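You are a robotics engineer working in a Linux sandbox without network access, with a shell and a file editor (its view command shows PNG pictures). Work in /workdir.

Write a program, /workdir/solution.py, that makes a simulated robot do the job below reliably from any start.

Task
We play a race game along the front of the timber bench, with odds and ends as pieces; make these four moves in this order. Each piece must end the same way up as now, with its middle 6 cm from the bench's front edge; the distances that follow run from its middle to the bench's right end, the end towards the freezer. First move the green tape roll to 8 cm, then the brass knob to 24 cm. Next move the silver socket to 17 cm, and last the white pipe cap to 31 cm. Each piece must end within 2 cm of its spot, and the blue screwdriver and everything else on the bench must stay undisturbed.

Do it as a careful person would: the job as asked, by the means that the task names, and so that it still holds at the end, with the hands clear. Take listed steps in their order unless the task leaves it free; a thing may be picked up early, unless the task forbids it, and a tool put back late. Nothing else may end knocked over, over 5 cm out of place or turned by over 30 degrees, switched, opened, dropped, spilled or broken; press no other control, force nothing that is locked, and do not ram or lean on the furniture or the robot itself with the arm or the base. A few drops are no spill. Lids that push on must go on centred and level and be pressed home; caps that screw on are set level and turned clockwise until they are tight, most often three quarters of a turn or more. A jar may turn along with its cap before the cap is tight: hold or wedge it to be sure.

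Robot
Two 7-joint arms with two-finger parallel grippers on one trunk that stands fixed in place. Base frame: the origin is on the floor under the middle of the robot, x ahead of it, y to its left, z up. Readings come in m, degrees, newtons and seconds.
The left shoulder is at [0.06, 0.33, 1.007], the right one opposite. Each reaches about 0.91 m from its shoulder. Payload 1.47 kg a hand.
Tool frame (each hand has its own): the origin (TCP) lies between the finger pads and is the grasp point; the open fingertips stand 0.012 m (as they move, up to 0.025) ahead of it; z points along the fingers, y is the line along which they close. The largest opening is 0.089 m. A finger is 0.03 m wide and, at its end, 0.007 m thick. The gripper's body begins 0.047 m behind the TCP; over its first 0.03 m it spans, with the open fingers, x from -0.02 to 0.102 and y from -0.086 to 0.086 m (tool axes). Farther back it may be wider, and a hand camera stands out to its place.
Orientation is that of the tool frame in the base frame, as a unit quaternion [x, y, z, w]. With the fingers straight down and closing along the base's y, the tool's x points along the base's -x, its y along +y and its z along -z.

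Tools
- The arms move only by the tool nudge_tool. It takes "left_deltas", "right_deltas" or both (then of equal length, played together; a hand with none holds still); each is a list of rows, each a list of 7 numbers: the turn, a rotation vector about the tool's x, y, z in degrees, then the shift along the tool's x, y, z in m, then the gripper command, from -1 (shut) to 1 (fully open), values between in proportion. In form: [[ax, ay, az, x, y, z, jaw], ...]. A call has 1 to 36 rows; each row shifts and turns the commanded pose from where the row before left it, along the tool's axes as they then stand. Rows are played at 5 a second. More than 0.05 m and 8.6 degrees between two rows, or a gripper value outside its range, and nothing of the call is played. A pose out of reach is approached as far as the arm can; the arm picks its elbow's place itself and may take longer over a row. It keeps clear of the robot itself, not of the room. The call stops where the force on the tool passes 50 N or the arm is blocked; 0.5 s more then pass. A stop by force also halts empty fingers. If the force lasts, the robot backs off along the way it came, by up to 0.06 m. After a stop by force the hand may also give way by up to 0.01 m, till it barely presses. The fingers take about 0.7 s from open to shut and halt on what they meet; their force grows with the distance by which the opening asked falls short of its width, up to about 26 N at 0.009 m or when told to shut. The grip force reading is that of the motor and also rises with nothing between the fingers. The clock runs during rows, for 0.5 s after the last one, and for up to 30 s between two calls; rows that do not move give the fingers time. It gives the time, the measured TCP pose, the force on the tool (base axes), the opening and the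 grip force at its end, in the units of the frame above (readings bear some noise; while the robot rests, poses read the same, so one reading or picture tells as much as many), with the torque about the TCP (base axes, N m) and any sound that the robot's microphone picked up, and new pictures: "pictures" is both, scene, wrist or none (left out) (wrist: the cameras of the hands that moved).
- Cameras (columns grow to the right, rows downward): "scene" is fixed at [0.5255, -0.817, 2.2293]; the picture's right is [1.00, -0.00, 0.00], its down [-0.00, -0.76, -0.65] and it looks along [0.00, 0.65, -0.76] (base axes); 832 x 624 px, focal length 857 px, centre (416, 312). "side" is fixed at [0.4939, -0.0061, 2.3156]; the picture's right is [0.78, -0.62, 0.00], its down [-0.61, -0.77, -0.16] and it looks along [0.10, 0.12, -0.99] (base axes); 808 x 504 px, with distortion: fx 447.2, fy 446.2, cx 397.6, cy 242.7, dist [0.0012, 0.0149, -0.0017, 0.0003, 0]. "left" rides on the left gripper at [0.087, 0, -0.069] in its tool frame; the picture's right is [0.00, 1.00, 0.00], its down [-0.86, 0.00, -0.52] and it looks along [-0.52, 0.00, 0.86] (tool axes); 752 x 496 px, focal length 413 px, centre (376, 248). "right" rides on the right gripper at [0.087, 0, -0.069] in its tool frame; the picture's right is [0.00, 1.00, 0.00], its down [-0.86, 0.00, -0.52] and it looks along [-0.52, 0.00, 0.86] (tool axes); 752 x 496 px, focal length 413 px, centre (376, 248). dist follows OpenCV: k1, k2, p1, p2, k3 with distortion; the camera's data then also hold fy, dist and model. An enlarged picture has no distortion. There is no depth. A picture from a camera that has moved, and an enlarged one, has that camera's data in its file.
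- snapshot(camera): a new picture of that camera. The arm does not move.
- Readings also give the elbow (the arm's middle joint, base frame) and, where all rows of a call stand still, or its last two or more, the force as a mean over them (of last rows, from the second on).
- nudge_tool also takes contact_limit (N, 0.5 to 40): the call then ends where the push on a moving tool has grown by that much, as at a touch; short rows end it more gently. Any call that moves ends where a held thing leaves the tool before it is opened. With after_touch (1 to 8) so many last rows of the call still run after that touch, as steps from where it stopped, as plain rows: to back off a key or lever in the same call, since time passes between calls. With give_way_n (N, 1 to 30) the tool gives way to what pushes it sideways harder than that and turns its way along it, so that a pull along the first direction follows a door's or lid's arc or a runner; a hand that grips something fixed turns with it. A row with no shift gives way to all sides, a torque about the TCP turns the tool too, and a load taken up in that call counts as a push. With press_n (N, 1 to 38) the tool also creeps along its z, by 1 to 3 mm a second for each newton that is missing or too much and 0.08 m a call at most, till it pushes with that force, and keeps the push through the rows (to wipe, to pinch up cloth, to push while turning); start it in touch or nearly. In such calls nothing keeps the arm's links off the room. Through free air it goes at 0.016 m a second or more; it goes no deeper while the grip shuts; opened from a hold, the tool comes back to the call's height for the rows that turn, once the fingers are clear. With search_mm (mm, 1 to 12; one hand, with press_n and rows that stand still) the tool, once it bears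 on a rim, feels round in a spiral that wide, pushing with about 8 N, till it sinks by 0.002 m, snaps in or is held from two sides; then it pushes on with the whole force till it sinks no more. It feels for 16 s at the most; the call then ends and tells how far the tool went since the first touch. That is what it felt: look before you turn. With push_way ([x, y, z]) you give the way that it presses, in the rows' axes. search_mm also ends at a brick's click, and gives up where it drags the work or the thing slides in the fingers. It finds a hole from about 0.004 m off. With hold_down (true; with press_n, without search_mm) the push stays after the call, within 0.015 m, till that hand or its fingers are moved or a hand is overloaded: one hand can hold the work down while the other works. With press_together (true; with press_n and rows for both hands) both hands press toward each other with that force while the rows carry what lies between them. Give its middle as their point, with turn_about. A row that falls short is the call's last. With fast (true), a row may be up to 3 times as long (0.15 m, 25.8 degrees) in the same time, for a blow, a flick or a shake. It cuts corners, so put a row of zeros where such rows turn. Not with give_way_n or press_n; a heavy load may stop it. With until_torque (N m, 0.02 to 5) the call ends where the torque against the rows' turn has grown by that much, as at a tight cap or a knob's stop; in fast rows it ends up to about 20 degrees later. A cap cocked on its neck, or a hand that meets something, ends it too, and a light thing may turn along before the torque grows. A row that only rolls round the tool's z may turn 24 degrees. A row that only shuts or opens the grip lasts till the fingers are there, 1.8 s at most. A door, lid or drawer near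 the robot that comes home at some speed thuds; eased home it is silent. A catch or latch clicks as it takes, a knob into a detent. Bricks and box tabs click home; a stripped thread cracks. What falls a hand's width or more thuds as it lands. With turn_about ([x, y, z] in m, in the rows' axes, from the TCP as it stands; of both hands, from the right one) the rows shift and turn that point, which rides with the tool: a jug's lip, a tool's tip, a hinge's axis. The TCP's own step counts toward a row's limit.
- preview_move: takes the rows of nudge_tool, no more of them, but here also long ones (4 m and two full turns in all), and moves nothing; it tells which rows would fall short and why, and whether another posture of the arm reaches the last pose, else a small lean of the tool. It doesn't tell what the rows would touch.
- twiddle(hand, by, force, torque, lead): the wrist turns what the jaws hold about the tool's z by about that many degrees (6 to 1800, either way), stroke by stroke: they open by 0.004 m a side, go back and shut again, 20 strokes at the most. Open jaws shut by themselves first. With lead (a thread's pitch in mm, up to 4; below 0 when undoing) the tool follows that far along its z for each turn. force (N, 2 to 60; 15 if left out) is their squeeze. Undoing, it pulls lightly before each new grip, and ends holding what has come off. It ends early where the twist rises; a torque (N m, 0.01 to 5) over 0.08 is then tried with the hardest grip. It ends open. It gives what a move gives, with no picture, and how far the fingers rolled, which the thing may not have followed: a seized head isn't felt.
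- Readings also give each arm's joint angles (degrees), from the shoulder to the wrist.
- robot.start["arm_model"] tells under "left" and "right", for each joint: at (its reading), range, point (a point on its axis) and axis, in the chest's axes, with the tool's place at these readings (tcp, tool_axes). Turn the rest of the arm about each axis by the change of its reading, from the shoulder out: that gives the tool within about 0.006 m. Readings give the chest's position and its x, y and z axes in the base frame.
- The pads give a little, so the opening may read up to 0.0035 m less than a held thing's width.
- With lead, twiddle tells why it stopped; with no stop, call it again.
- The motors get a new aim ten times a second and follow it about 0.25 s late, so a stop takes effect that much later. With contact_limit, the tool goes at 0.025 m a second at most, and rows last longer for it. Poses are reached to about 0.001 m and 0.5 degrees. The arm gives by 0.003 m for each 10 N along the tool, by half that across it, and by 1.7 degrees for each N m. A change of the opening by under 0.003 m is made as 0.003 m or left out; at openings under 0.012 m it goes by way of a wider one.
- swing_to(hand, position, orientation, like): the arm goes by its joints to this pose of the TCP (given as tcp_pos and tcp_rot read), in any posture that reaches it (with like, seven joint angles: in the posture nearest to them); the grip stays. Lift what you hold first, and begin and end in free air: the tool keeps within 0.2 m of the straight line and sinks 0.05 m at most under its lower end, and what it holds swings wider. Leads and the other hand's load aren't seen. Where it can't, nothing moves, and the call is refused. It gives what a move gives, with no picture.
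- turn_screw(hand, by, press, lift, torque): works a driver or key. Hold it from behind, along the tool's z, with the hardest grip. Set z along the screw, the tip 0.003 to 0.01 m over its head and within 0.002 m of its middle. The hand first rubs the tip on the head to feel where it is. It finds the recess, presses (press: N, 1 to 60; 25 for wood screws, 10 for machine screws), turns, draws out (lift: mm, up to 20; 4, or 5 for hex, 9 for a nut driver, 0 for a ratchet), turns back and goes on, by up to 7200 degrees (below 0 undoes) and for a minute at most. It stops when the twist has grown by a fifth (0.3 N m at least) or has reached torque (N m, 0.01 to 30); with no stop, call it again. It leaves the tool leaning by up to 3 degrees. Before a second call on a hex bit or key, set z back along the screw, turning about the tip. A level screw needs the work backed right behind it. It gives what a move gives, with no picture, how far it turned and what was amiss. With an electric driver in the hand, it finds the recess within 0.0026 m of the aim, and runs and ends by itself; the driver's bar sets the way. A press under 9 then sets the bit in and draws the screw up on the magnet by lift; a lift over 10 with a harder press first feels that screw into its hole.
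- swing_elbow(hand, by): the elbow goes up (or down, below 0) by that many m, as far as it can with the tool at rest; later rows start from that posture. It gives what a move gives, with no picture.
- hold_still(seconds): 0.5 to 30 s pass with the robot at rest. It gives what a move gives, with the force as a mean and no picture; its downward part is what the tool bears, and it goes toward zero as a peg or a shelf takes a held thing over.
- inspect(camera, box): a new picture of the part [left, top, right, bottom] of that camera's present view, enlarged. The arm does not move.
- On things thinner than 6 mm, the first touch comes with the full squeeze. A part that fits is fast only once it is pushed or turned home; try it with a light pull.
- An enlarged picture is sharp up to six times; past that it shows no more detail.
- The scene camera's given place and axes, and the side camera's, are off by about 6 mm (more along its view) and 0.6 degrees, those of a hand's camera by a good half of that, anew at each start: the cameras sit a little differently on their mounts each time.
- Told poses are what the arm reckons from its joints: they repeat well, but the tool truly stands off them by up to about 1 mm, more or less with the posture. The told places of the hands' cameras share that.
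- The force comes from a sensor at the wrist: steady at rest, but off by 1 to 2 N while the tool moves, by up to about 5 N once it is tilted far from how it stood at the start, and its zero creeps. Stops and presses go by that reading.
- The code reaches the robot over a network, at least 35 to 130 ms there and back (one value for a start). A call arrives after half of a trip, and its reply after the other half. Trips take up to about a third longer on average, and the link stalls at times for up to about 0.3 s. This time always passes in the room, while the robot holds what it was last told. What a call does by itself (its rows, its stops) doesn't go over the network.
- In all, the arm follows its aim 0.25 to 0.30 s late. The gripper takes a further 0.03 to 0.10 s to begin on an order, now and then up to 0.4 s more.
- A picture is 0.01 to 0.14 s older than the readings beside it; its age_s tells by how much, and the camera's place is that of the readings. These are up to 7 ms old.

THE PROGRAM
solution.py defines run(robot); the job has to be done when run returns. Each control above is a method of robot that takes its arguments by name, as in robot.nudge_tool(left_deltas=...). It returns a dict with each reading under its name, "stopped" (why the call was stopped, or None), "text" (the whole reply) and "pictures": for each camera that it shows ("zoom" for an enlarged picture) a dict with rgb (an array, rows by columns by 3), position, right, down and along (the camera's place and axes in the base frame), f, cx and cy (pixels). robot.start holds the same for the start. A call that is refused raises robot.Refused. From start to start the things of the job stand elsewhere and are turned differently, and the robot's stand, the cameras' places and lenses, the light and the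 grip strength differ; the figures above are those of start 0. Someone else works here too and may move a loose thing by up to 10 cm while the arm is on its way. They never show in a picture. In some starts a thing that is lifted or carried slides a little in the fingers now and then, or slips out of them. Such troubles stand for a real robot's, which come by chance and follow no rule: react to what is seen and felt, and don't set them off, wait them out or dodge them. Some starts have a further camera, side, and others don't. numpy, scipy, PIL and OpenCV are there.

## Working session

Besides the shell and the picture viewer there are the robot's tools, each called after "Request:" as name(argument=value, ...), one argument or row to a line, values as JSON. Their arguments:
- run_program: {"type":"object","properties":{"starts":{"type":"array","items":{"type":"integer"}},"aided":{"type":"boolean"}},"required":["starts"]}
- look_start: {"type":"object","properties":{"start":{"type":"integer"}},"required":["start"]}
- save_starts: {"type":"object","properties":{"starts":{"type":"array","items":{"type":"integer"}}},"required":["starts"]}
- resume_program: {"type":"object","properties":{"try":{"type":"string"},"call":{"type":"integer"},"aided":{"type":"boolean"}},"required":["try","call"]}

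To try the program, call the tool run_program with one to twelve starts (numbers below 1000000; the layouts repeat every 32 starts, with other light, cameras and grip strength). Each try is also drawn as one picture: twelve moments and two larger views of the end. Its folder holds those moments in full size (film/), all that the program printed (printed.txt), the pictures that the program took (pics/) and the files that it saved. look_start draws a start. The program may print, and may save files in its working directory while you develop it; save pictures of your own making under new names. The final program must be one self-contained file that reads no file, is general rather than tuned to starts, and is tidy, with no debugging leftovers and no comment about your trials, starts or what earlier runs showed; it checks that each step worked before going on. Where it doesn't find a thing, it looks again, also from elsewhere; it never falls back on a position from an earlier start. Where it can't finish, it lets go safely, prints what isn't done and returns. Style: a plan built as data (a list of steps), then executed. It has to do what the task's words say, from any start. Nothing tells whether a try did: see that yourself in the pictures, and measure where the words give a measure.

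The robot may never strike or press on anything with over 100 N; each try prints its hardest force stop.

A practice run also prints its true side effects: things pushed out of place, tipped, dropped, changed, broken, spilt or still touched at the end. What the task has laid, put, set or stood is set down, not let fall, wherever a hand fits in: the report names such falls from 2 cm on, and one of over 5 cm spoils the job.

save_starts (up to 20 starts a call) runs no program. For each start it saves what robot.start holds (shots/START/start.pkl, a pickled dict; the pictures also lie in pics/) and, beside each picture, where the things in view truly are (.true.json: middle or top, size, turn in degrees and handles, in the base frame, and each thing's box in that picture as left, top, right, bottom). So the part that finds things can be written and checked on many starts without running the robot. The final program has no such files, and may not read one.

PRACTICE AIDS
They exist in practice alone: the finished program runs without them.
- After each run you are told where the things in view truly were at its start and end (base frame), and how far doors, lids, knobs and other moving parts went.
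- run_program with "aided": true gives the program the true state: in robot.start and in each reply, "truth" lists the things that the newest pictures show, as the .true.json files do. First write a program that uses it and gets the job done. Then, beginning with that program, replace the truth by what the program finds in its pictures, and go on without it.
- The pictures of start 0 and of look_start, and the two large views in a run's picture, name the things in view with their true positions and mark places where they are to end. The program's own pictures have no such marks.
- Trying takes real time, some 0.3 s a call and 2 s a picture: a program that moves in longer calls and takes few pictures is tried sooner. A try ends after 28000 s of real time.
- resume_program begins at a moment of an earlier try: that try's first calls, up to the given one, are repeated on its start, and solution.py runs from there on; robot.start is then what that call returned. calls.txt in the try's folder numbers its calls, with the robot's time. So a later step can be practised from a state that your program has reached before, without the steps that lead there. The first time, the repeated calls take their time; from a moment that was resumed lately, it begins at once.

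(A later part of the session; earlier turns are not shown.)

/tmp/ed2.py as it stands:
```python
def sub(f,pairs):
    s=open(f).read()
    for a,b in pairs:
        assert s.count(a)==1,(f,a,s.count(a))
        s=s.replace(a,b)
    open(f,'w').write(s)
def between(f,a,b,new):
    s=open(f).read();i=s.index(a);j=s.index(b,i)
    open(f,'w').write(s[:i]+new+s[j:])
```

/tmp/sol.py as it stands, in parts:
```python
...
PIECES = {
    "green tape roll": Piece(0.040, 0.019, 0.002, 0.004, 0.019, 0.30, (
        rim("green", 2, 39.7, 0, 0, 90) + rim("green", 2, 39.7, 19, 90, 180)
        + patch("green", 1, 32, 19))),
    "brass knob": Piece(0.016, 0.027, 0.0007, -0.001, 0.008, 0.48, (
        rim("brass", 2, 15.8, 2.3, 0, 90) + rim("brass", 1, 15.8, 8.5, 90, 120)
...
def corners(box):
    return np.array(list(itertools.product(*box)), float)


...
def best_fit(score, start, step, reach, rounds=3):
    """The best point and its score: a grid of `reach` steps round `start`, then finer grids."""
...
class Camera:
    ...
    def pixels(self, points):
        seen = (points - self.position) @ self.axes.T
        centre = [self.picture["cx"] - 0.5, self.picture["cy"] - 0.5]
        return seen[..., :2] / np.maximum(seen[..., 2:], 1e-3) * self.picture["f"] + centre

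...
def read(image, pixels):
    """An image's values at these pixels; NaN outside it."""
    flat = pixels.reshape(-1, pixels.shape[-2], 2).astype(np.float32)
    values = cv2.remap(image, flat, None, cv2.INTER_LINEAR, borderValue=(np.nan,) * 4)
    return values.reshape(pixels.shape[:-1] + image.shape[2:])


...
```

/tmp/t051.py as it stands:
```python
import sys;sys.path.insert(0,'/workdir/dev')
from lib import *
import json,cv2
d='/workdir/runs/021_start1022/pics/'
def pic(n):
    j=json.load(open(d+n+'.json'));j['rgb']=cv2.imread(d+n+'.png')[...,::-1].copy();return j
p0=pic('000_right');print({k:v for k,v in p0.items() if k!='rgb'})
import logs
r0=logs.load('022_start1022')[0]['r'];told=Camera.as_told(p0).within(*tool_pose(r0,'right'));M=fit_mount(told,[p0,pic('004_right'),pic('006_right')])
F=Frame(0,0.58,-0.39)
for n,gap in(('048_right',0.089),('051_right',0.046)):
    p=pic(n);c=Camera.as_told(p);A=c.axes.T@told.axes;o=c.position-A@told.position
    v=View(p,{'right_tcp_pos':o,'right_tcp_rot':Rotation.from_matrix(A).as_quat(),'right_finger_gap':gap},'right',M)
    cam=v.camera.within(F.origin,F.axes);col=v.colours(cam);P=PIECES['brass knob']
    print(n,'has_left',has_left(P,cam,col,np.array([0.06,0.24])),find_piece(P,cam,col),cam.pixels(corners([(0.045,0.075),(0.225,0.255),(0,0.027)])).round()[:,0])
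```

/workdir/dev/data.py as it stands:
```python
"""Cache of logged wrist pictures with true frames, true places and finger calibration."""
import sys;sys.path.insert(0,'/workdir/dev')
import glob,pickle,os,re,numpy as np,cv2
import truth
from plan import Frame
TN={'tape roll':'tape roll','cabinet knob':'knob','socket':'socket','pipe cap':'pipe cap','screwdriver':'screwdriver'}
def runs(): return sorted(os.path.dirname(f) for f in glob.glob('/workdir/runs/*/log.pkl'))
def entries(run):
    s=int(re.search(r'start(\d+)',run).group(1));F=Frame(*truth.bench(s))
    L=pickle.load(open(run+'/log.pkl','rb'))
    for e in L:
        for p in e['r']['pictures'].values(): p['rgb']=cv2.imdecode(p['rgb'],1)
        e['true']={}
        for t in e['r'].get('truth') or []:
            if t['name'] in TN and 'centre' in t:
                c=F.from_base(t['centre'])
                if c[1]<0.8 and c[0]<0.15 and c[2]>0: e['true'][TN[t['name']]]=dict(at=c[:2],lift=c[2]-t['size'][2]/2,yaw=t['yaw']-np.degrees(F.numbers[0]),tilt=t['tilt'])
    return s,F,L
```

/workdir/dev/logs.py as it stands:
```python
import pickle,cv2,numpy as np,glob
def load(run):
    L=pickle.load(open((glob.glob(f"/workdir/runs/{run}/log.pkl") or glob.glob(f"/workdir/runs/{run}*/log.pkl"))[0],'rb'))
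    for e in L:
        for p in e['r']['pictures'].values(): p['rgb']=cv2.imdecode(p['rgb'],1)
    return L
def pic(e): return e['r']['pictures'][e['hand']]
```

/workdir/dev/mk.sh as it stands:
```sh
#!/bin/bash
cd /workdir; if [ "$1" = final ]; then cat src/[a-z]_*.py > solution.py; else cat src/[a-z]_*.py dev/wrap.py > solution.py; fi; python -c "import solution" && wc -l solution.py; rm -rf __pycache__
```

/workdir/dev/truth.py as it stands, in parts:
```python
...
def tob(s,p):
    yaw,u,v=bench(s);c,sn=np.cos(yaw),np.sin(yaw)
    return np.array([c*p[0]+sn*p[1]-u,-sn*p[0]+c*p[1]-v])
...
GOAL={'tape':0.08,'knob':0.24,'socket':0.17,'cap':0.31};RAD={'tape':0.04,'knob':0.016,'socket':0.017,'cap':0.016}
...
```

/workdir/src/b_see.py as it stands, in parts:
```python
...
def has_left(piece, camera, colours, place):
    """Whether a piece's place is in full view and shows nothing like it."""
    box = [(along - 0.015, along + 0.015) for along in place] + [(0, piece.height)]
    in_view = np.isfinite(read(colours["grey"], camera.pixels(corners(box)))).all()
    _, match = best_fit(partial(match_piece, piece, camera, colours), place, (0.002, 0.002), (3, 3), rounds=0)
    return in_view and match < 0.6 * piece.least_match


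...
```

```bash
cd /workdir; python /tmp/t051.py; cat dev/lib.py; cat dev/t_left.py; ls dev runs | head -120
```

```text
{'position': [0.2365, -0.2224, 1.3256], 'right': [-0.0008, 1.0, -0.0017], 'down': [0.857, 0.0016, 0.5153], 'along': [0.5153, -0.001, -0.857], 'f': 413.4, 'cx': 376.0, 'cy': 248.0, 'age_s': 0.101}
048_right has_left False (array([0.0592, 0.2379]), np.float64(0.9942789097948532)) [363. 362. 412. 415. 360. 359. 406. 408.]
051_right has_left False (array([0.0902, 0.2964]), np.float64(0.2935773012361356)) [204. 188. 272. 263. 225. 213. 285. 278.]
import sys,glob,types,warnings
sys.path.insert(0,'/workdir/dev')
def source(): return ''.join(open(f).read() for f in sorted(glob.glob('/workdir/src/[a-z]_*.py')))
open('/tmp/sol.py','w').write(source());sys.path.insert(0,'/tmp')
from sol import *
Frame.numbers=property(lambda s:np.r_[s.yaw,(s.origin@s.axes)[:2]])
import data,pickle,time
np.set_printoptions(suppress=True,precision=4,linewidth=200)
NAME={'tape roll':'green tape roll','knob':'brass knob','socket':'silver socket','pipe cap':'white pipe cap','screwdriver':SCREWDRIVER}
def mounts(L):
    M={}
    for h in ('left','right'):
        r=L[0]['r'];told=Camera.as_told(r['pictures'][h]).within(*tool_pose(r,h))
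        E=[e for e in L if e['hand']==h and e['r'][h+'_finger_gap']>0.088]
        M[h]=fit_mount(told,[e['r']['pictures'][h] for e in [L[0]]+E[:1]]);M[h].shift=np.r_[(M[h].position-told.position)@told.axes.T,np.degrees(M[h].axes[0]@told.axes[1])/1000]
    return M
def view(e,M): h=e['hand'];return View(e['r']['pictures'][h],e['r'],h,M[h])
from lib import *
import logs,re,os
from multiprocessing import Pool
TN={'tape roll':'green tape roll','cabinet knob':'brass knob','socket':'silver socket','pipe cap':'white pipe cap'}
def one(run):
    L=logs.load(run);M=mounts(L);out=[];rng=np.random.default_rng(0);true={}
    F=Frame(*L[-1]['frame'])
    for e in L[1:]:
        if not e['hand'] or e['hand'] not in e['r']['pictures']: continue
        T={}
        for t in e['r'].get('truth') or []:
            if t['name'] in TN and 'centre' in t:
                p=F.from_base(t['centre'])[:2]
                if p[0]<0.15: T[TN[t['name']]]=p
        true.update(T)
        v=view(e,M);cam=v.camera.within(F.origin,F.axes);col=v.colours(cam)
        def m(n,p): return best_fit(partial(match_piece,PIECES[n],cam,col),p,(0.002,0.002),(3,3),rounds=0)[1]
        def vis(n,p): return np.isfinite(read(col['grey'],cam.pixels(corners([(a-0.015,a+0.015) for a in p]+[(0,PIECES[n].height)])))).all()
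        for n,p in true.items():
            if vis(n,p): out.append((run,e['n'],e['tag'],n,1,m(n,p),p.round(3).tolist(),cam.position.round(2).tolist(),n in T))
            for _ in range(3):
                q=np.array([rng.uniform(0.03,0.11),cam.position[1]+rng.uniform(-.15,.15)])
                if q[1]>0.04 and q[1]<0.5 and vis(n,q) and all(np.linalg.norm(q-x)>PIECES[n].radius+PIECES[k].radius+0.005 for k,x in true.items()): out.append((run,e['n'],e['tag'],n,0,m(n,q),q.round(3).tolist(),None,0))
    return out
if __name__=='__main__':
    runs=[d.split('/')[-2] for d in sorted(glob.glob('/workdir/runs/*/log.pkl')) if d.split('/')[-2][:3] in('013','014','016','022')]
    with Pool(2) as P: R=sum(P.map(one,runs),[])
    pickle.dump(R,open('/tmp/left.pkl','wb'))
    for n,P in PIECES.items():
        a=np.array([r[5] for r in R if r[3]==n and r[4]]);b=np.array([r[5] for r in R if r[3]==n and not r[4]]);th=0.5*P.least_match
        print(n,'thr',th,'present',len(a),'fires',(a<th).sum(),np.percentile(a,[0,1,5,50]).round(2),'| bare',len(b),'missed',(b>=th).sum(),np.percentile(b,[50,90,99,100]).round(2))
        for r in [r for r in R if r[3]==n and r[4] and r[5]<th][:6]: print('    ',r[0],r[1],r[2][-28:],round(float(r[5]),2),r[6:])
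dev:
aided_tail.py
block_tail.py
coarse.pkl
coarse.py
coarse2.py
data.py
digest.py
ed.py
ends.py
final_v1.py
fing.py
foot_tail.py
knob_tail.py
knobtest.py
lib.py
logs.py
lose.py
mk.sh
mont.py
plan.py
sheet.py
show.py
src_v1
t_alias.py
t_bench.py
t_bench2.py
t_curve.py
t_drv.py
t_left.py
t_mover.py
t_path.py
t_piece.py
t_plan.py
t_slide.py
t_stats.py
t_stats2.py
t_stats3.py
truth.py
util.py
wrap.py

runs:
003_start7
004_start4
005_start0
006_start4
007_start0
008_start0
009_start1
009_start19
009_start2
009_start3
009_start31
009_start4
009_start5
009_start7
010_start12
010_start6
011_start10
011_start20
011_start23
011_start26
011_start30
011_start36
011_start37
011_start40
011_start46
011_start63
012_start26
012_start27
012_start63
012_start9
013_start107
013_start109
013_start111
013_start113
013_start114
013_start115
013_start117
013_start118
013_start120
013_start121
013_start124
013_start125
014_start124
014_start200
014_start201
014_start202
014_start203
014_start204
014_start205
014_start206
014_start207
014_start208
014_start209
014_start210
015_start27
016_start210
016_start211
016_start212
016_start213
016_start214
016_start215
016_start216
016_start217
016_start218
016_start219
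016_start223
016_start231
017_start1
017_start10
017_start12
017_start21
017_start4
018_start12
018_start44
018_start9
019_start1000
019_start1001
```

View /workdir/runs/021_start1022/pics/051_right.png

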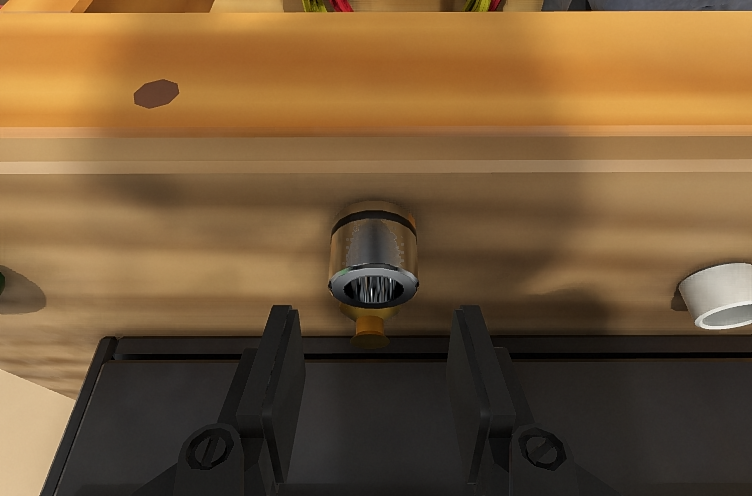

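```bash
cd /workdir; cat >> /tmp/t051.py <<'EOF'
    pl=np.array([0.06,0.24])
    box=[(a-0.015,a+0.015) for a in pl]+[(0,P.height)]
    px=cam.pixels(corners(box));print(px.round(),read(col['grey'],px))
    print(best_fit(partial(match_piece,P,cam,col),pl,(0.002,0.002),(3,3),rounds=0))
    im=np.nan_to_num(col['brass'],nan=0.3);im=(np.dstack([im]*3)*255).astype(np.uint8)
    for x,y in px: cv2.circle(im,(int(x),int(y)),3,(0,0,255),-1)
    cv2.imwrite('/workdir/viz/t_'+n+'.png',im)
EOF
python /tmp/t051.py
```

```text
{'position': [0.2365, -0.2224, 1.3256], 'right': [-0.0008, 1.0, -0.0017], 'down': [0.857, 0.0016, 0.5153], 'along': [0.5153, -0.001, -0.857], 'f': 413.4, 'cx': 376.0, 'cy': 248.0, 'age_s': 0.101}
048_right has_left False (array([0.0592, 0.2379]), np.float64(0.9942789097948532)) [363. 362. 412. 415. 360. 359. 406. 408.]
[[363. 189.]
 [362. 219.]
 [412. 192.]
 [415. 222.]
 [360. 225.]
 [359. 256.]
 [406. 228.]
 [408. 259.]] [0. 0. 0. 0. 0. 0. 0. 0.]
(array([0.06 , 0.238]), np.float64(0.9495460587819771))
051_right has_left False (array([0.0902, 0.2964]), np.float64(0.2935773012361356)) [204. 188. 272. 263. 225. 213. 285. 278.]
[[204. 242.]
 [188. 298.]
 [272. 242.]
 [263. 298.]
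 [225. 277.]
 [213. 328.]
 [285. 276.]
 [278. 327.]] [ 0.  0.  0.  0.  0.  0.  0. nan]
(array([0.054, 0.234]), np.float64(0.0))
```

```bash
cd /workdir; python - <<'EOF'
exec(open('/tmp/ed2.py').read())
sub('src/b_see.py',[('''"""Whether a piece's place is in full view and shows nothing like it."""''','''"""Whether a piece's place is in good view and shows nothing like it."""'''),
('camera.pixels(corners(box)))).all()','camera.pixels(corners(box)))).mean() > 0.7')])
sub('dev/t_left.py',[("[(0,PIECES[n].height)])))).all()","[(0,PIECES[n].height)])))).mean()>0.7"),("th=0.5*P.least_match","th=0.6*P.least_match")])
EOF
grep -n -A6 "def has_left" src/b_see.py; python /tmp/t051.py | grep has_left; nproc; cd dev; time timeout 560 python t_left.py 2>&1 | tail -40
```

```text
245:def has_left(piece, camera, colours, place):
246-    """Whether a piece's place is in good view and shows nothing like it."""
247-    box = [(along - 0.015, along + 0.015) for along in place] + [(0, piece.height)]
248-    in_view = np.isfinite(read(colours["grey"], camera.pixels(corners(box)))).mean() > 0.7
249-    _, match = best_fit(partial(match_piece, piece, camera, colours), place, (0.002, 0.002), (3, 3), rounds=0)
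250-    return in_view and match < 0.6 * piece.least_match
251-
048_right has_left False (array([0.0592, 0.2379]), np.float64(0.9942789097948532)) [363. 362. 412. 415. 360. 359. 406. 408.]
051_right has_left True (array([0.0902, 0.2964]), np.float64(0.2935773012361356)) [204. 188. 272. 263. 225. 213. 285. 278.]
2
green tape roll thr 0.18 present 338 fires 2 [0.17 0.27 0.47 0.82] | bare 569 missed 0 [0.   0.   0.02 0.09]
     013_start113 63 move/attempt/picture 0.18 ([0.058, 0.08], [-0.08, 0.37, 0.08], True)
     014_start203 65 move/settle/attempt/picture 0.17 ([0.061, 0.08], [-0.09, 0.37, 0.07], True)
brass knob thr 0.288 present 441 fires 3 [0.14 0.46 0.56 0.81] | bare 926 missed 0 [0.   0.   0.17 0.24]
     013_start109 30 move/attempt/picture 0.17 ([0.085, 0.424], [-0.07, 0.42, 0.07], True)
     014_start205 30 move/settle/attempt/picture 0.14 ([0.082, 0.425], [-0.07, 0.43, 0.07], True)
     016_start231 27 move/settle/attempt/picture 0.19 ([0.048, 0.359], [-0.12, 0.43, 0.1], True)
silver socket thr 0.44999999999999996 present 369 fires 2 [0.43 0.54 0.65 0.91] | bare 845 missed 3 [0.03 0.37 0.43 0.48]
     014_start205 28 move/view_of/picture 0.45 ([0.017, 0.424], [-0.1, 0.38, 0.16], True)
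     014_start205 66 move/settle/attempt/picture 0.43 ([0.061, 0.17], [-0.08, 0.33, 0.08], True)
white pipe cap thr 0.36 present 337 fires 4 [0.19 0.34 0.58 0.87] | bare 915 missed 0 [0.   0.   0.09 0.35]
     014_start202 42 move/settle/attempt/picture 0.25 ([0.074, 0.462], [-0.07, 0.6, 0.06], True)
     014_start205 30 move/settle/attempt/picture 0.28 ([0.078, 0.569], [-0.07, 0.43, 0.07], True)
     016_start218 37 move/settle/attempt/picture 0.32 ([0.113, 0.426], [-0.08, 0.35, 0.06], True)
     022_start1018 39 move/settle/attempt/picture 0.19 ([0.113, 0.428], [-0.07, 0.35, 0.05], True)
real	0m20.064s
user	0m34.473s
sys	0m1.978s
```

```bash
cd /workdir; dev/mk.sh final; grep -n -i -E "truth|open\(|pickle|json|debug|start [0-9]|trial|imwrite|dev" solution.py; python -m pyflakes solution.py 2>/dev/null; cp solution.py dev/final_v2.py; rm -rf dev/src_v2; cp -r src dev/src_v2; cat dev/truth.py | head -40; cat dev/ends.py
```

```text
971 solution.py
import pickle,json,glob,numpy as np
C=pickle.load(open('/workdir/dev/coarse.pkl','rb'))
def bench(s):
    s%=32
    yaw,u,v=C[s]
    if s+32 in C: yaw,u,v=(np.array(C[s])+C[s+32])/2
    yaw=np.radians(round(np.degrees(yaw)/45)*45);u=round((u-0.53)/0.05)*0.05+0.53;v=round((v+0.34)/0.05)*0.05-0.34
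    if s==27:u,v=0.63,-0.39
    if s==26:v=-0.34
    if s==31:v=-0.34
    return yaw,u,v
def tob(s,p):
    yaw,u,v=bench(s);c,sn=np.cos(yaw),np.sin(yaw)
    return np.array([c*p[0]+sn*p[1]-u,-sn*p[0]+c*p[1]-v])
NAMES={'tape roll':'tape','cabinet knob':'knob','socket':'socket','pipe cap':'cap','screwdriver':'driver'}
def things(s):
    T={}
    for t in json.load(open(f'/workdir/shots/{s%32}/pics/000_scene.true.json'))['things']+[t for f in glob.glob(f'/workdir/shots/{s%32}/pics/*.true.json') for t in json.load(open(f))['things']]:
        if t['name'] in NAMES and NAMES[t['name']] not in T:
            T[NAMES[t['name']]]=np.r_[tob(s,t['centre']),t['yaw']-np.degrees(bench(s)[0])]
    return T
GOAL={'tape':0.08,'knob':0.24,'socket':0.17,'cap':0.31};RAD={'tape':0.04,'knob':0.016,'socket':0.017,'cap':0.016}
if __name__=='__main__':
    for s in range(32):
        T=things(s);b=bench(s);o=list(GOAL);w=[]
        for i,n in enumerate(o):
            for m in o[i+1:]:
                g=np.hypot(*(T[m][:2]-[0.06,GOAL[n]]))-RAD[n]-RAD[m]
                if g<0.025:w.append(f'{n} goal/{m} gap {g*1000:.0f}')
            d=np.hypot(*(T[n][:2]-[0.06,GOAL[n]]))
            if d<0.06:w.append(f'{n} is {d*1000:.0f} from goal')
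        print(s,f'{np.degrees(b[0]):.0f} {b[1]:.2f} {b[2]:.2f} |',' '.join(f'{n[0]}:{t[0]:.3f},{t[1]:.3f}' for n,t in T.items()),f"{T['driver'][2]:.0f}",w)
import sys,glob,cv2,numpy as np
T=[]
for d in sorted(glob.glob('/workdir/runs/'+sys.argv[1]+'_start*')):
    f=sorted(p for p in glob.glob(d+'/pics/*.png'))[-1];im=cv2.resize(cv2.imread(f)[:330],None,fx=0.6,fy=0.6,interpolation=cv2.INTER_AREA)
    cv2.putText(im,d.split('start')[-1],(5,190),0,0.6,(255,255,255),2);T.append(im)
while len(T)%3: T.append(T[0]*0)
cv2.imwrite('/workdir/viz/ends.png',np.vstack([np.hstack(T[i:i+3]) for i in range(0,len(T),3)]))
```

Request:
run_program(
  starts=[3008,3009,3010,3011,3012,3013,3014,3015,3016,3017,3018,3019],
)

```text
start 3008: the program ran to its end; ended at 150 s after 69 calls; force stops 0; side effects: none; picture: runs/029_start3008/film.png
truly, at the start (base frame, m): tape roll middle [0.655, -0.098, 1.08], turned -96.0 degrees; cabinet knob middle [0.601, 0.09, 1.083], turned -65.0 degrees; socket middle [0.696, 0.01, 1.085], turned -60.0 degrees; pipe cap middle [0.684, 0.369, 1.081], turned 83.0 degrees; screwdriver middle [0.621, 0.249, 1.085], turned 88.0 degrees
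truly, at the end (base frame, m): tape roll middle [0.641, -0.262, 1.08], turned -108.0 degrees; cabinet knob middle [0.64, -0.101, 1.083], turned -70.0 degrees; socket middle [0.641, -0.172, 1.085], turned -60.0 degrees; pipe cap middle [0.639, -0.033, 1.081], turned 72.0 degrees; screwdriver middle [0.621, 0.249, 1.085], turned 88.0 degrees; screwdriver middle [0.61, 0.55, 1.085], turned -90.0 degrees
truly, parts that move: black chest second drawer slides from 0 (shut) to 213 (open) mm: 0 at the start, 0 to 0 on the way, 0 at the end; black chest third drawer slides from 0 (shut) to 213 (open) mm: 0 at the start, 0 to 0 on the way, 0 at the end; black chest bottom drawer slides from 0 (shut) to 213 (open) mm: 0 at the start, 0 to 0 on the way, 0 at the end; black chest fourth drawer slides from 0 (shut) to 213 (open) mm: 0 at the start, 0 to 0 on the way, 0 at the end; black chest top drawer slides from 0 (shut) to 213 (open) mm: 0 at the start, 0 to 0 on the way, 0 at the end
All four pieces stand on their spots.

start 3009: the program ran to its end; ended at 144 s after 65 calls; force stops 0; side effects: none; picture: runs/029_start3009/film.png
truly, at the start (base frame, m): tape roll middle [0.62, -0.064, 1.08], turned 97.0 degrees; cabinet knob middle [0.595, 0.068, 1.083], turned 117.0 degrees; socket middle [0.667, 0.242, 1.085], turned -17.0 degrees; pipe cap middle [0.694, 0.055, 1.081], turned 156.0 degrees; screwdriver middle [0.604, 0.306, 1.085], turned 86.0 degrees
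truly, at the end (base frame, m): tape roll middle [0.642, -0.261, 1.08], turned 87.0 degrees; cabinet knob middle [0.642, -0.101, 1.083], turned 107.0 degrees; socket middle [0.642, -0.173, 1.085], turned -52.0 degrees; pipe cap middle [0.645, -0.032, 1.081], turned 156.0 degrees; screwdriver middle [0.604, 0.306, 1.085], turned 86.0 degrees; screwdriver middle [0.61, 0.55, 1.085], turned -90.0 degrees
truly, parts that move: black chest second drawer slides from 0 (shut) to 213 (open) mm: 0 at the start, 0 to 0 on the way, 0 at the end; black chest third drawer slides from 0 (shut) to 213 (open) mm: 0 at the start, 0 to 0 on the way, 0 at the end; black chest bottom drawer slides from 0 (shut) to 213 (open) mm: 0 at the start, 0 to 0 on the way, 0 at the end; black chest fourth drawer slides from 0 (shut) to 213 (open) mm: 0 at the start, 0 to 0 on the way, 0 at the end; black chest top drawer slides from 0 (shut) to 213 (open) mm: 0 at the start, 0 to 0 on the way, 0 at the end
All four pieces stand on their spots.

start 3010: the program ran to its end; ended at 150 s after 66 calls; force stops 0; side effects: none; picture: runs/029_start3010/film.png
truly, at the start (base frame, m): tape roll middle [0.693, -0.095, 1.08], turned -95.0 degrees; cabinet knob middle [0.725, -0.206, 1.083], turned 105.0 degrees; socket middle [0.65, 0.096, 1.085], turned 30.0 degrees; pipe cap middle [0.738, 0.244, 1.081], turned -180.0 degrees; screwdriver middle [0.665, 0.244, 1.085], turned 81.0 degrees
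truly, at the end (base frame, m): tape roll middle [0.691, -0.312, 1.08], turned -101.0 degrees; cabinet knob middle [0.697, -0.151, 1.083], turned 88.0 degrees; socket middle [0.691, -0.222, 1.085], turned 2.0 degrees; pipe cap middle [0.694, -0.081, 1.081], turned 158.0 degrees; screwdriver middle [0.665, 0.244, 1.085], turned 81.0 degrees; screwdriver middle [0.66, 0.5, 1.085], turned -90.0 degrees
truly, parts that move: black chest second drawer slides from 0 (shut) to 213 (open) mm: 0 at the start, 0 to 0 on the way, 0 at the end; black chest third drawer slides from 0 (shut) to 213 (open) mm: 0 at the start, 0 to 0 on the way, 0 at the end; black chest bottom drawer slides from 0 (shut) to 213 (open) mm: 0 at the start, 0 to 0 on the way, 0 at the end; black chest fourth drawer slides from 0 (shut) to 213 (open) mm: 0 at the start, 0 to 0 on the way, 0 at the end; black chest top drawer slides from 0 (shut) to 213 (open) mm: 0 at the start, 0 to 0 on the way, 0 at the end
All four pieces stand on their spots.

start 3011: the program ran to its end; ended at 150 s after 65 calls; force stops 0; side effects: none; picture: runs/029_start3011/film.png
truly, at the start (base frame, m): tape roll middle [0.615, -0.112, 1.08], turned -99.0 degrees; cabinet knob middle [0.57, 0.067, 1.083], turned -88.0 degrees; socket middle [0.637, 0.08, 1.085], turned 166.0 degrees; pipe cap middle [0.63, 0.138, 1.081], turned 59.0 degrees; screwdriver middle [0.58, 0.214, 1.085], turned -90.0 degrees; black chest third drawer middle [0.748, 0.01, 1.305], slid to 0.0 (shut 0.0, open 0.213); black chest second drawer middle [0.746, 0.01, 1.22], slid to 0.0 (shut 0.0, open 0.213)
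truly, at the end (base frame, m): tape roll middle [0.589, -0.36, 1.08], turned -113.0 degrees; cabinet knob middle [0.592, -0.2, 1.083], turned -92.0 degrees; socket middle [0.593, -0.271, 1.085], turned 160.0 degrees; pipe cap middle [0.589, -0.13, 1.081], turned 45.0 degrees; screwdriver middle [0.58, 0.214, 1.085], turned -90.0 degrees; screwdriver middle [0.56, 0.45, 1.085], turned -90.0 degrees; hardware pack middle [0.67, 0.45, 1.125], turned -76.0 degrees; shop rag middle [0.594, 0.65, 1.071], its own corners [[0.541, 0.749, 1.071], [0.549, 0.55, 1.071], [0.554, 0.548, 1.073], [0.542, 0.746, 1.074]], 52% lying open
truly, parts that move: black chest third drawer slides from 0 (shut) to 213 (open) mm: 0 at the start, 0 to 0 on the way, 0 at the end; black chest second drawer slides from 0 (shut) to 213 (open) mm: 0 at the start, 0 to 0 on the way, 0 at the end; black chest bottom drawer slides from 0 (shut) to 213 (open) mm: 0 at the start, 0 to 0 on the way, 0 at the end; black chest fourth drawer slides from 0 (shut) to 213 (open) mm: 0 at the start, 0 to 0 on the way, 0 at the end; black chest top drawer slides from 0 (shut) to 213 (open) mm: 0 at the start, 0 to 0 on the way, 0 at the end
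All four pieces stand on their spots.

start 3012: the program ran to its end; ended at 177 s after 72 calls; force stops 0; side effects: none; picture: runs/029_start3012/film.png
truly, at the start (base frame, m): tape roll middle [0.672, -0.05, 1.08], turned -177.0 degrees; cabinet knob middle [0.682, 0.035, 1.083], turned -180.0 degrees; socket middle [0.733, 0.181, 1.085], turned 61.0 degrees; pipe cap middle [0.736, 0.27, 1.081], turned 167.0 degrees; screwdriver middle [0.68, 0.246, 1.085], turned -90.0 degrees
truly, at the end (base frame, m): tape roll middle [0.69, -0.312, 1.08], turned 162.0 degrees; cabinet knob middle [0.692, -0.151, 1.083], turned 170.0 degrees; socket middle [0.691, -0.223, 1.085], turned 40.0 degrees; pipe cap middle [0.691, -0.082, 1.081], turned 140.0 degrees; screwdriver middle [0.68, 0.246, 1.085], turned -90.0 degrees; screwdriver middle [0.66, 0.5, 1.085], turned -90.0 degrees
truly, parts that move: black chest second drawer slides from 0 (shut) to 213 (open) mm: 0 at the start, 0 to 0 on the way, 0 at the end; black chest third drawer slides from 0 (shut) to 213 (open) mm: 0 at the start, 0 to 0 on the way, 0 at the end; black chest bottom drawer slides from 0 (shut) to 213 (open) mm: 0 at the start, 0 to 0 on the way, 0 at the end; black chest fourth drawer slides from 0 (shut) to 213 (open) mm: 0 at the start, 0 to 0 on the way, 0 at the end; black chest top drawer slides from 0 (shut) to 213 (open) mm: 0 at the start, 0 to 0 on the way, 0 at the end
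All four pieces stand on their spots.

start 3013: the program ran to its end; ended at 152 s after 65 calls; force stops 0; side effects: none; picture: runs/029_start3013/film.png
truly, at the start (base frame, m): tape roll middle [0.676, -0.129, 1.08], turned -90.0 degrees; cabinet knob middle [0.608, -0.021, 1.083], turned 167.0 degrees; socket middle [0.668, -0.017, 1.085], turned 95.0 degrees; pipe cap middle [0.701, 0.218, 1.081], turned 160.0 degrees; screwdriver middle [0.63, 0.212, 1.085], turned -90.0 degrees; black chest second drawer middle [0.796, 0.01, 1.22], slid to 0.0 (shut 0.0, open 0.213); black chest third drawer middle [0.798, 0.01, 1.305], slid to 0.0 (shut 0.0, open 0.213); black chest bottom drawer middle [0.795, 0.01, 1.126], slid to -0.0 (shut 0.0, open 0.213); black chest fourth drawer middle [0.801, 0.01, 1.377], slid to 0.0 (shut 0.0, open 0.213)
truly, at the end (base frame, m): tape roll middle [0.641, -0.361, 1.08], turned -105.0 degrees; cabinet knob middle [0.641, -0.2, 1.083], turned 163.0 degrees; socket middle [0.64, -0.27, 1.085], turned 68.0 degrees; pipe cap middle [0.643, -0.132, 1.081], turned 137.0 degrees; screwdriver middle [0.63, 0.212, 1.085], turned -90.0 degrees; screwdriver middle [0.61, 0.45, 1.085], turned -90.0 degrees; hardware pack middle [0.72, 0.45, 1.125], turned -76.0 degrees
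truly, parts that move: black chest second drawer slides from 0 (shut) to 213 (open) mm: 0 at the start, 0 to 0 on the way, 0 at the end; black chest third drawer slides from 0 (shut) to 213 (open) mm: 0 at the start, 0 to 0 on the way, 0 at the end; black chest bottom drawer slides from 0 (shut) to 213 (open) mm: -0 at the start, -0 to -0 on the way, -0 at the end; black chest fourth drawer slides from 0 (shut) to 213 (open) mm: 0 at the start, 0 to 0 on the way, 0 at the end; black chest top drawer slides from 0 (shut) to 213 (open) mm: 0 at the start, 0 to 0 on the way, 0 at the end
All four pieces stand on their spots.

start 3014: the program ran to its end; ended at 150 s after 67 calls; force stops 0; side effects: none; picture: runs/029_start3014/film.png
truly, at the start (base frame, m): tape roll middle [0.686, -0.155, 1.08], turned 2.0 degrees; cabinet knob middle [0.692, -0.073, 1.083], turned -118.0 degrees; socket middle [0.677, 0.041, 1.085], turned -146.0 degrees; pipe cap middle [0.609, 0.177, 1.081], turned 154.0 degrees; screwdriver middle [0.689, 0.317, 1.085], turned 101.0 degrees
truly, at the end (base frame, m): tape roll middle [0.638, -0.31, 1.08], turned -8.0 degrees; cabinet knob middle [0.642, -0.15, 1.083], turned -117.0 degrees; socket middle [0.639, -0.221, 1.085], turned -147.0 degrees; pipe cap middle [0.641, -0.08, 1.081], turned 140.0 degrees; screwdriver middle [0.689, 0.317, 1.085], turned 101.0 degrees; screwdriver middle [0.61, 0.5, 1.085], turned -90.0 degrees
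truly, parts that move: black chest second drawer slides from 0 (shut) to 213 (open) mm: 0 at the start, 0 to 0 on the way, 0 at the end; black chest third drawer slides from 0 (shut) to 213 (open) mm: 0 at the start, 0 to 0 on the way, 0 at the end; black chest bottom drawer slides from 0 (shut) to 213 (open) mm: -0 at the start, -0 to -0 on the way, -0 at the end; black chest fourth drawer slides from 0 (shut) to 213 (open) mm: 0 at the start, 0 to 0 on the way, 0 at the end; black chest top drawer slides from 0 (shut) to 213 (open) mm: 0 at the start, 0 to 0 on the way, 0 at the end
All four pieces stand on their spots.

start 3015: the program ran to its end; ended at 122 s after 61 calls; force stops 0; side effects: none; picture: runs/029_start3015/film.png
truly, at the start (base frame, m): tape roll middle [0.542, 0.42, 1.08], turned 146.0 degrees; cabinet knob middle [0.353, 0.487, 1.083], turned -133.0 degrees; socket middle [0.35, 0.585, 1.085], turned 111.0 degrees; pipe cap middle [0.433, 0.542, 1.081], turned -149.0 degrees; screwdriver middle [0.225, 0.666, 1.085], turned -45.0 degrees; black chest third drawer middle [0.486, 0.642, 1.305], slid to 0.0 (shut 0.0, open 0.213); black chest second drawer middle [0.485, 0.641, 1.22], slid to 0.0 (shut 0.0, open 0.213); black chest fourth drawer middle [0.489, 0.645, 1.377], slid to 0.0 (shut 0.0, open 0.213); black chest top drawer middle [0.489, 0.645, 1.436], slid to 0.0 (shut 0.0, open 0.213); black chest bottom drawer middle [0.484, 0.64, 1.126], slid to 0.0 (shut 0.0, open 0.213)
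truly, at the end (base frame, m): tape roll middle [0.637, 0.269, 1.08], turned 146.0 degrees; cabinet knob middle [0.522, 0.381, 1.083], turned -133.0 degrees; socket middle [0.572, 0.331, 1.085], turned 99.0 degrees; pipe cap middle [0.474, 0.431, 1.081], turned -150.0 degrees; screwdriver middle [0.225, 0.666, 1.085], turned -45.0 degrees; black chest second drawer middle [0.485, 0.641, 1.22], slid to 0.0 (shut 0.0, open 0.213); black chest third drawer middle [0.486, 0.642, 1.305], slid to 0.0 (shut 0.0, open 0.213); black chest bottom drawer middle [0.484, 0.64, 1.126], slid to 0.0 (shut 0.0, open 0.213); black chest fourth drawer middle [0.489, 0.645, 1.377], slid to 0.0 (shut 0.0, open 0.213); black chest top drawer middle [0.489, 0.645, 1.436], slid to 0.0 (shut 0.0, open 0.213)
truly, parts that move: black chest third drawer slides from 0 (shut) to 213 (open) mm: 0 at the start, 0 to 0 on the way, 0 at the end; black chest second drawer slides from 0 (shut) to 213 (open) mm: 0 at the start, 0 to 0 on the way, 0 at the end; black chest fourth drawer slides from 0 (shut) to 213 (open) mm: 0 at the start, 0 to 0 on the way, 0 at the end; black chest top drawer slides from 0 (shut) to 213 (open) mm: 0 at the start, 0 to 0 on the way, 0 at the end; black chest bottom drawer slides from 0 (shut) to 213 (open) mm: 0 at the start, 0 to 0 on the way, 0 at the end
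All four pieces stand on their spots.

start 3016: the program ran to its end; ended at 147 s after 65 calls; force stops 0; side effects: none; picture: runs/029_start3016/film.png
truly, at the start (base frame, m): tape roll middle [0.667, -0.124, 1.08], turned -98.0 degrees; cabinet knob middle [0.614, 0.033, 1.083], turned 153.0 degrees; socket middle [0.687, 0.077, 1.085], turned -92.0 degrees; pipe cap middle [0.645, 0.132, 1.081], turned -43.0 degrees; screwdriver middle [0.63, 0.268, 1.085], turned -90.0 degrees
truly, at the end (base frame, m): tape roll middle [0.639, -0.311, 1.08], turned -113.0 degrees; cabinet knob middle [0.64, -0.151, 1.083], turned 147.0 degrees; socket middle [0.639, -0.221, 1.085], turned -97.0 degrees; pipe cap middle [0.643, -0.082, 1.081], turned -77.0 degrees; screwdriver middle [0.63, 0.268, 1.085], turned -90.0 degrees; screwdriver middle [0.61, 0.5, 1.085], turned -90.0 degrees
truly, parts that move: black chest second drawer slides from 0 (shut) to 213 (open) mm: 0 at the start, 0 to 0 on the way, 0 at the end; black chest bottom drawer slides from 0 (shut) to 213 (open) mm: 0 at the start, 0 to 0 on the way, 0 at the end; black chest third drawer slides from 0 (shut) to 213 (open) mm: 0 at the start, 0 to 0 on the way, 0 at the end; black chest fourth drawer slides from 0 (shut) to 213 (open) mm: 0 at the start, 0 to 0 on the way, 0 at the end; black chest top drawer slides from 0 (shut) to 213 (open) mm: 0 at the start, 0 to 0 on the way, 0 at the end
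All four pieces stand on their spots.

start 3017: the program ran to its end; ended at 156 s after 66 calls; force stops 0; side effects: none; picture: runs/029_start3017/film.png
truly, at the start (base frame, m): tape roll middle [0.668, -0.05, 1.08], turned -112.0 degrees; cabinet knob middle [0.609, 0.057, 1.083], turned -29.0 degrees; socket middle [0.697, 0.169, 1.085], turned -8.0 degrees; pipe cap middle [0.683, 0.38, 1.081], turned -73.0 degrees; screwdriver middle [0.621, 0.331, 1.085], turned -88.0 degrees
truly, at the end (base frame, m): tape roll middle [0.638, -0.261, 1.08], turned -123.0 degrees; cabinet knob middle [0.641, -0.1, 1.083], turned -44.0 degrees; socket middle [0.641, -0.171, 1.085], turned -14.0 degrees; pipe cap middle [0.642, -0.031, 1.081], turned -87.0 degrees; screwdriver middle [0.621, 0.331, 1.085], turned -88.0 degrees; screwdriver middle [0.61, 0.55, 1.085], turned -90.0 degrees
truly, parts that move: black chest second drawer slides from 0 (shut) to 213 (open) mm: 0 at the start, 0 to 0 on the way, 0 at the end; black chest third drawer slides from 0 (shut) to 213 (open) mm: 0 at the start, 0 to 0 on the way, 0 at the end; black chest bottom drawer slides from 0 (shut) to 213 (open) mm: 0 at the start, 0 to 0 on the way, 0 at the end; black chest fourth drawer slides from 0 (shut) to 213 (open) mm: 0 at the start, 0 to 0 on the way, 0 at the end; black chest top drawer slides from 0 (shut) to 213 (open) mm: 0 at the start, 0 to 0 on the way, 0 at the end
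All four pieces stand on their spots.

start 3018: the program ran to its end; ended at 152 s after 69 calls; force stops 0; side effects: none; picture: runs/029_start3018/film.png
truly, at the start (base frame, m): tape roll middle [0.646, -0.141, 1.08], turned 171.0 degrees; cabinet knob middle [0.676, -0.233, 1.083], turned 65.0 degrees; socket middle [0.681, 0.206, 1.085], turned 156.0 degrees; pipe cap middle [0.654, 0.07, 1.081], turned 106.0 degrees; screwdriver middle [0.6, 0.234, 1.085], turned -95.0 degrees
truly, at the end (base frame, m): tape roll middle [0.641, -0.311, 1.08], turned 159.0 degrees; cabinet knob middle [0.641, -0.151, 1.083], turned 70.0 degrees; socket middle [0.644, -0.223, 1.085], turned 126.0 degrees; pipe cap middle [0.641, -0.081, 1.081], turned 91.0 degrees; screwdriver middle [0.6, 0.234, 1.085], turned -95.0 degrees; screwdriver middle [0.61, 0.5, 1.085], turned -90.0 degrees
truly, parts that move: black chest second drawer slides from 0 (shut) to 213 (open) mm: 0 at the start, 0 to 0 on the way, 0 at the end; black chest third drawer slides from 0 (shut) to 213 (open) mm: 0 at the start, 0 to 0 on the way, 0 at the end; black chest bottom drawer slides from 0 (shut) to 213 (open) mm: 0 at the start, 0 to 0 on the way, 0 at the end; black chest fourth drawer slides from 0 (shut) to 213 (open) mm: 0 at the start, 0 to 0 on the way, 0 at the end; black chest top drawer slides from 0 (shut) to 213 (open) mm: 0 at the start, 0 to 0 on the way, 0 at the end
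All four pieces stand on their spots.

start 3019: the program ran to its end; ended at 145 s after 64 calls; force stops 0; side effects: none; picture: runs/029_start3019/film.png
truly, at the start (base frame, m): tape roll middle [0.714, -0.171, 1.08], turned -11.0 degrees; cabinet knob middle [0.645, -0.034, 1.083], turned 114.0 degrees; socket middle [0.732, -0.017, 1.085], turned 31.0 degrees; pipe cap middle [0.744, 0.081, 1.081], turned 61.0 degrees; screwdriver middle [0.68, 0.185, 1.085], turned -90.0 degrees
truly, at the end (base frame, m): tape roll middle [0.69, -0.36, 1.08], turned -26.0 degrees; cabinet knob middle [0.691, -0.2, 1.083], turned 109.0 degrees; socket middle [0.69, -0.27, 1.085], turned 10.0 degrees; pipe cap middle [0.693, -0.131, 1.081], turned 53.0 degrees; screwdriver middle [0.68, 0.185, 1.085], turned -90.0 degrees; screwdriver middle [0.66, 0.45, 1.085], turned -90.0 degrees
truly, parts that move: black chest second drawer slides from 0 (shut) to 213 (open) mm: 0 at the start, 0 to 0 on the way, 0 at the end; black chest third drawer slides from 0 (shut) to 213 (open) mm: 0 at the start, 0 to 0 on the way, 0 at the end; black chest bottom drawer slides from 0 (shut) to 213 (open) mm: 0 at the start, 0 to 0 on the way, 0 at the end; black chest fourth drawer slides from 0 (shut) to 213 (open) mm: 0 at the start, 0 to 0 on the way, 0 at the end; black chest top drawer slides from 0 (shut) to 213 (open) mm: 0 at the start, 0 to 0 on the way, 0 at the end
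All four pieces stand on their spots.
```

```bash
cd /workdir; ls runs/029_start3008; cat > dev/meas.py <<'EOF'
import sys,re,glob;sys.path.insert(0,'/workdir/dev')
from truth import *
for line in sys.stdin:
    a=line.split()
    if not a: continue
    s=int(a[0]);p=np.array(a[1:],float).reshape(4,2)
    e=[np.linalg.norm(tob(s,q)-[0.06,v])*1000 for q,v in zip(p,GOAL.values())]
    d=sorted(glob.glob(f'/workdir/runs/*_start{s}'))[-1]
    seq=''.join('n' if 'nudge' in l else 's' if 'snapshot' in l else '' for l in open(d+'/calls.txt'))
    print(s,s%32,'err mm',np.round(e).astype(int),'grip runs',[len(r) for r in seq.split('s')[1:] if len(r)>=4])
EOF
python dev/meas.py <<'EOF'
3008 .641 -.262 .64 -.101 .641 -.172 .639 -.033
3009 .642 -.261 .642 -.101 .642 -.173 .645 -.032
3010 .691 -.312 .697 -.151 .691 -.222 .694 -.081
3011 .589 -.36 .592 -.2 .593 -.271 .589 -.13
3012 .69 -.312 .692 -.151 .691 -.223 .691 -.082
3013 .641 -.361 .641 -.2 .64 -.27 .643 -.132
3014 .638 -.31 .642 -.15 .639 -.221 .641 -.08
3015 .637 .269 .522 .381 .572 .331 .474 .431
3016 .639 -.311 .64 -.151 .639 -.221 .643 -.082
3017 .638 -.261 .641 -.1 .641 -.171 .642 -.031
3018 .641 -.311 .641 -.151 .644 -.223 .641 -.081
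3019 .69 -.36 .691 -.2 .69 -.27 .693 -.131
EOF
python dev/ends.py 029
```

```text
calls.txt
film
film.png
pics
printed.txt
solution.py
3008 0 err mm [2 1 2 3] grip runs [7, 7, 7, 8]
3009 1 err mm [2 2 4 5] grip runs [7, 7, 8, 7]
3010 2 err mm [2 7 2 4] grip runs [7, 6, 8, 7]
3011 3 err mm [1 2 3 1] grip runs [7, 7, 8, 7]
3012 4 err mm [2 2 3 2] grip runs [7, 7, 8, 8]
3013 5 err mm [1 1 0 4] grip runs [7, 7, 7, 8]
3014 6 err mm [2 2 1 1] grip runs [7, 7, 8, 7]
3015 7 err mm [1 2 2 0] grip runs [7, 7, 8, 7]
3016 8 err mm [1 1 1 4] grip runs [7, 7, 8, 7]
3017 9 err mm [2 1 1 2] grip runs [7, 7, 8, 8]
3018 10 err mm [1 1 5 1] grip runs [7, 7, 8, 7]
3019 11 err mm [0 1 0 3] grip runs [7, 7, 7, 7]
```

View /workdir/viz/ends.png

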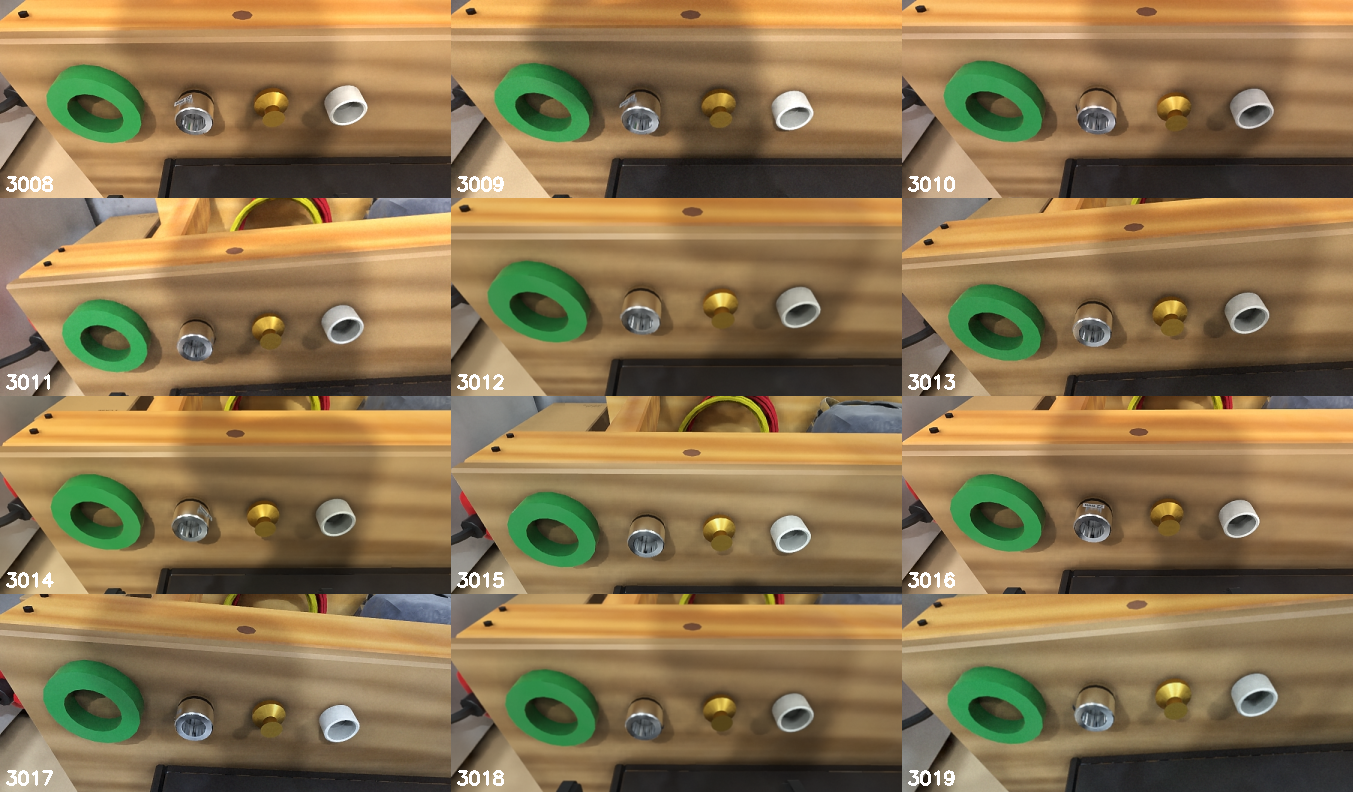

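```bash
cd /workdir; sed -n 1,70p runs/029_start3010/calls.txt | cut -c1-170 | sed -n 22,42p; ls runs/029_start3010/pics runs/029_start3010/film
```

```text
22 53.3 s nudge_tool
23 54.3 s nudge_tool
24 56.3 s nudge_tool
25 56.3 s snapshot
26 59.7 s nudge_tool
27 59.8 s snapshot
28 63.1 s nudge_tool
29 63.2 s snapshot
30 65.7 s nudge_tool
31 68.5 s nudge_tool
32 69.4 s nudge_tool
33 72.6 s nudge_tool
34 73.6 s nudge_tool
35 75.4 s nudge_tool
36 75.4 s snapshot
37 78.4 s nudge_tool
38 78.4 s snapshot
39 81.9 s nudge_tool
40 82.0 s snapshot
41 84.3 s nudge_tool
42 87.5 s nudge_tool
runs/029_start3010/film:
00_0s.png
01_13s.png
02_26s.png
03_33s.png
04_52s.png
05_66s.png
06_78s.png
07_98s.png
08_112s.png
09_119s.png
10_142s.png
11_150s.png

runs/029_start3010/pics:
000_left.json
000_left.png
000_right.json
000_right.png
000_scene.json
000_scene.png
000_side.json
000_side.png
004_right.json
004_right.png
006_right.json
006_right.png
010_left.json
010_left.png
013_left.json
013_left.png
017_right.json
017_right.png
020_right.json
020_right.png
022_right.json
022_right.png
032_right.json
032_right.png
035_right.json
035_right.png
037_right.json
037_right.png
046_right.json
046_right.png
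049_right.json
049_right.png
051_right.json
051_right.png
063_right.json
063_right.png
067_left.json
067_left.png
069_left.json
069_left.png
079_left.json
079_left.png
083_right.json
083_right.png
```

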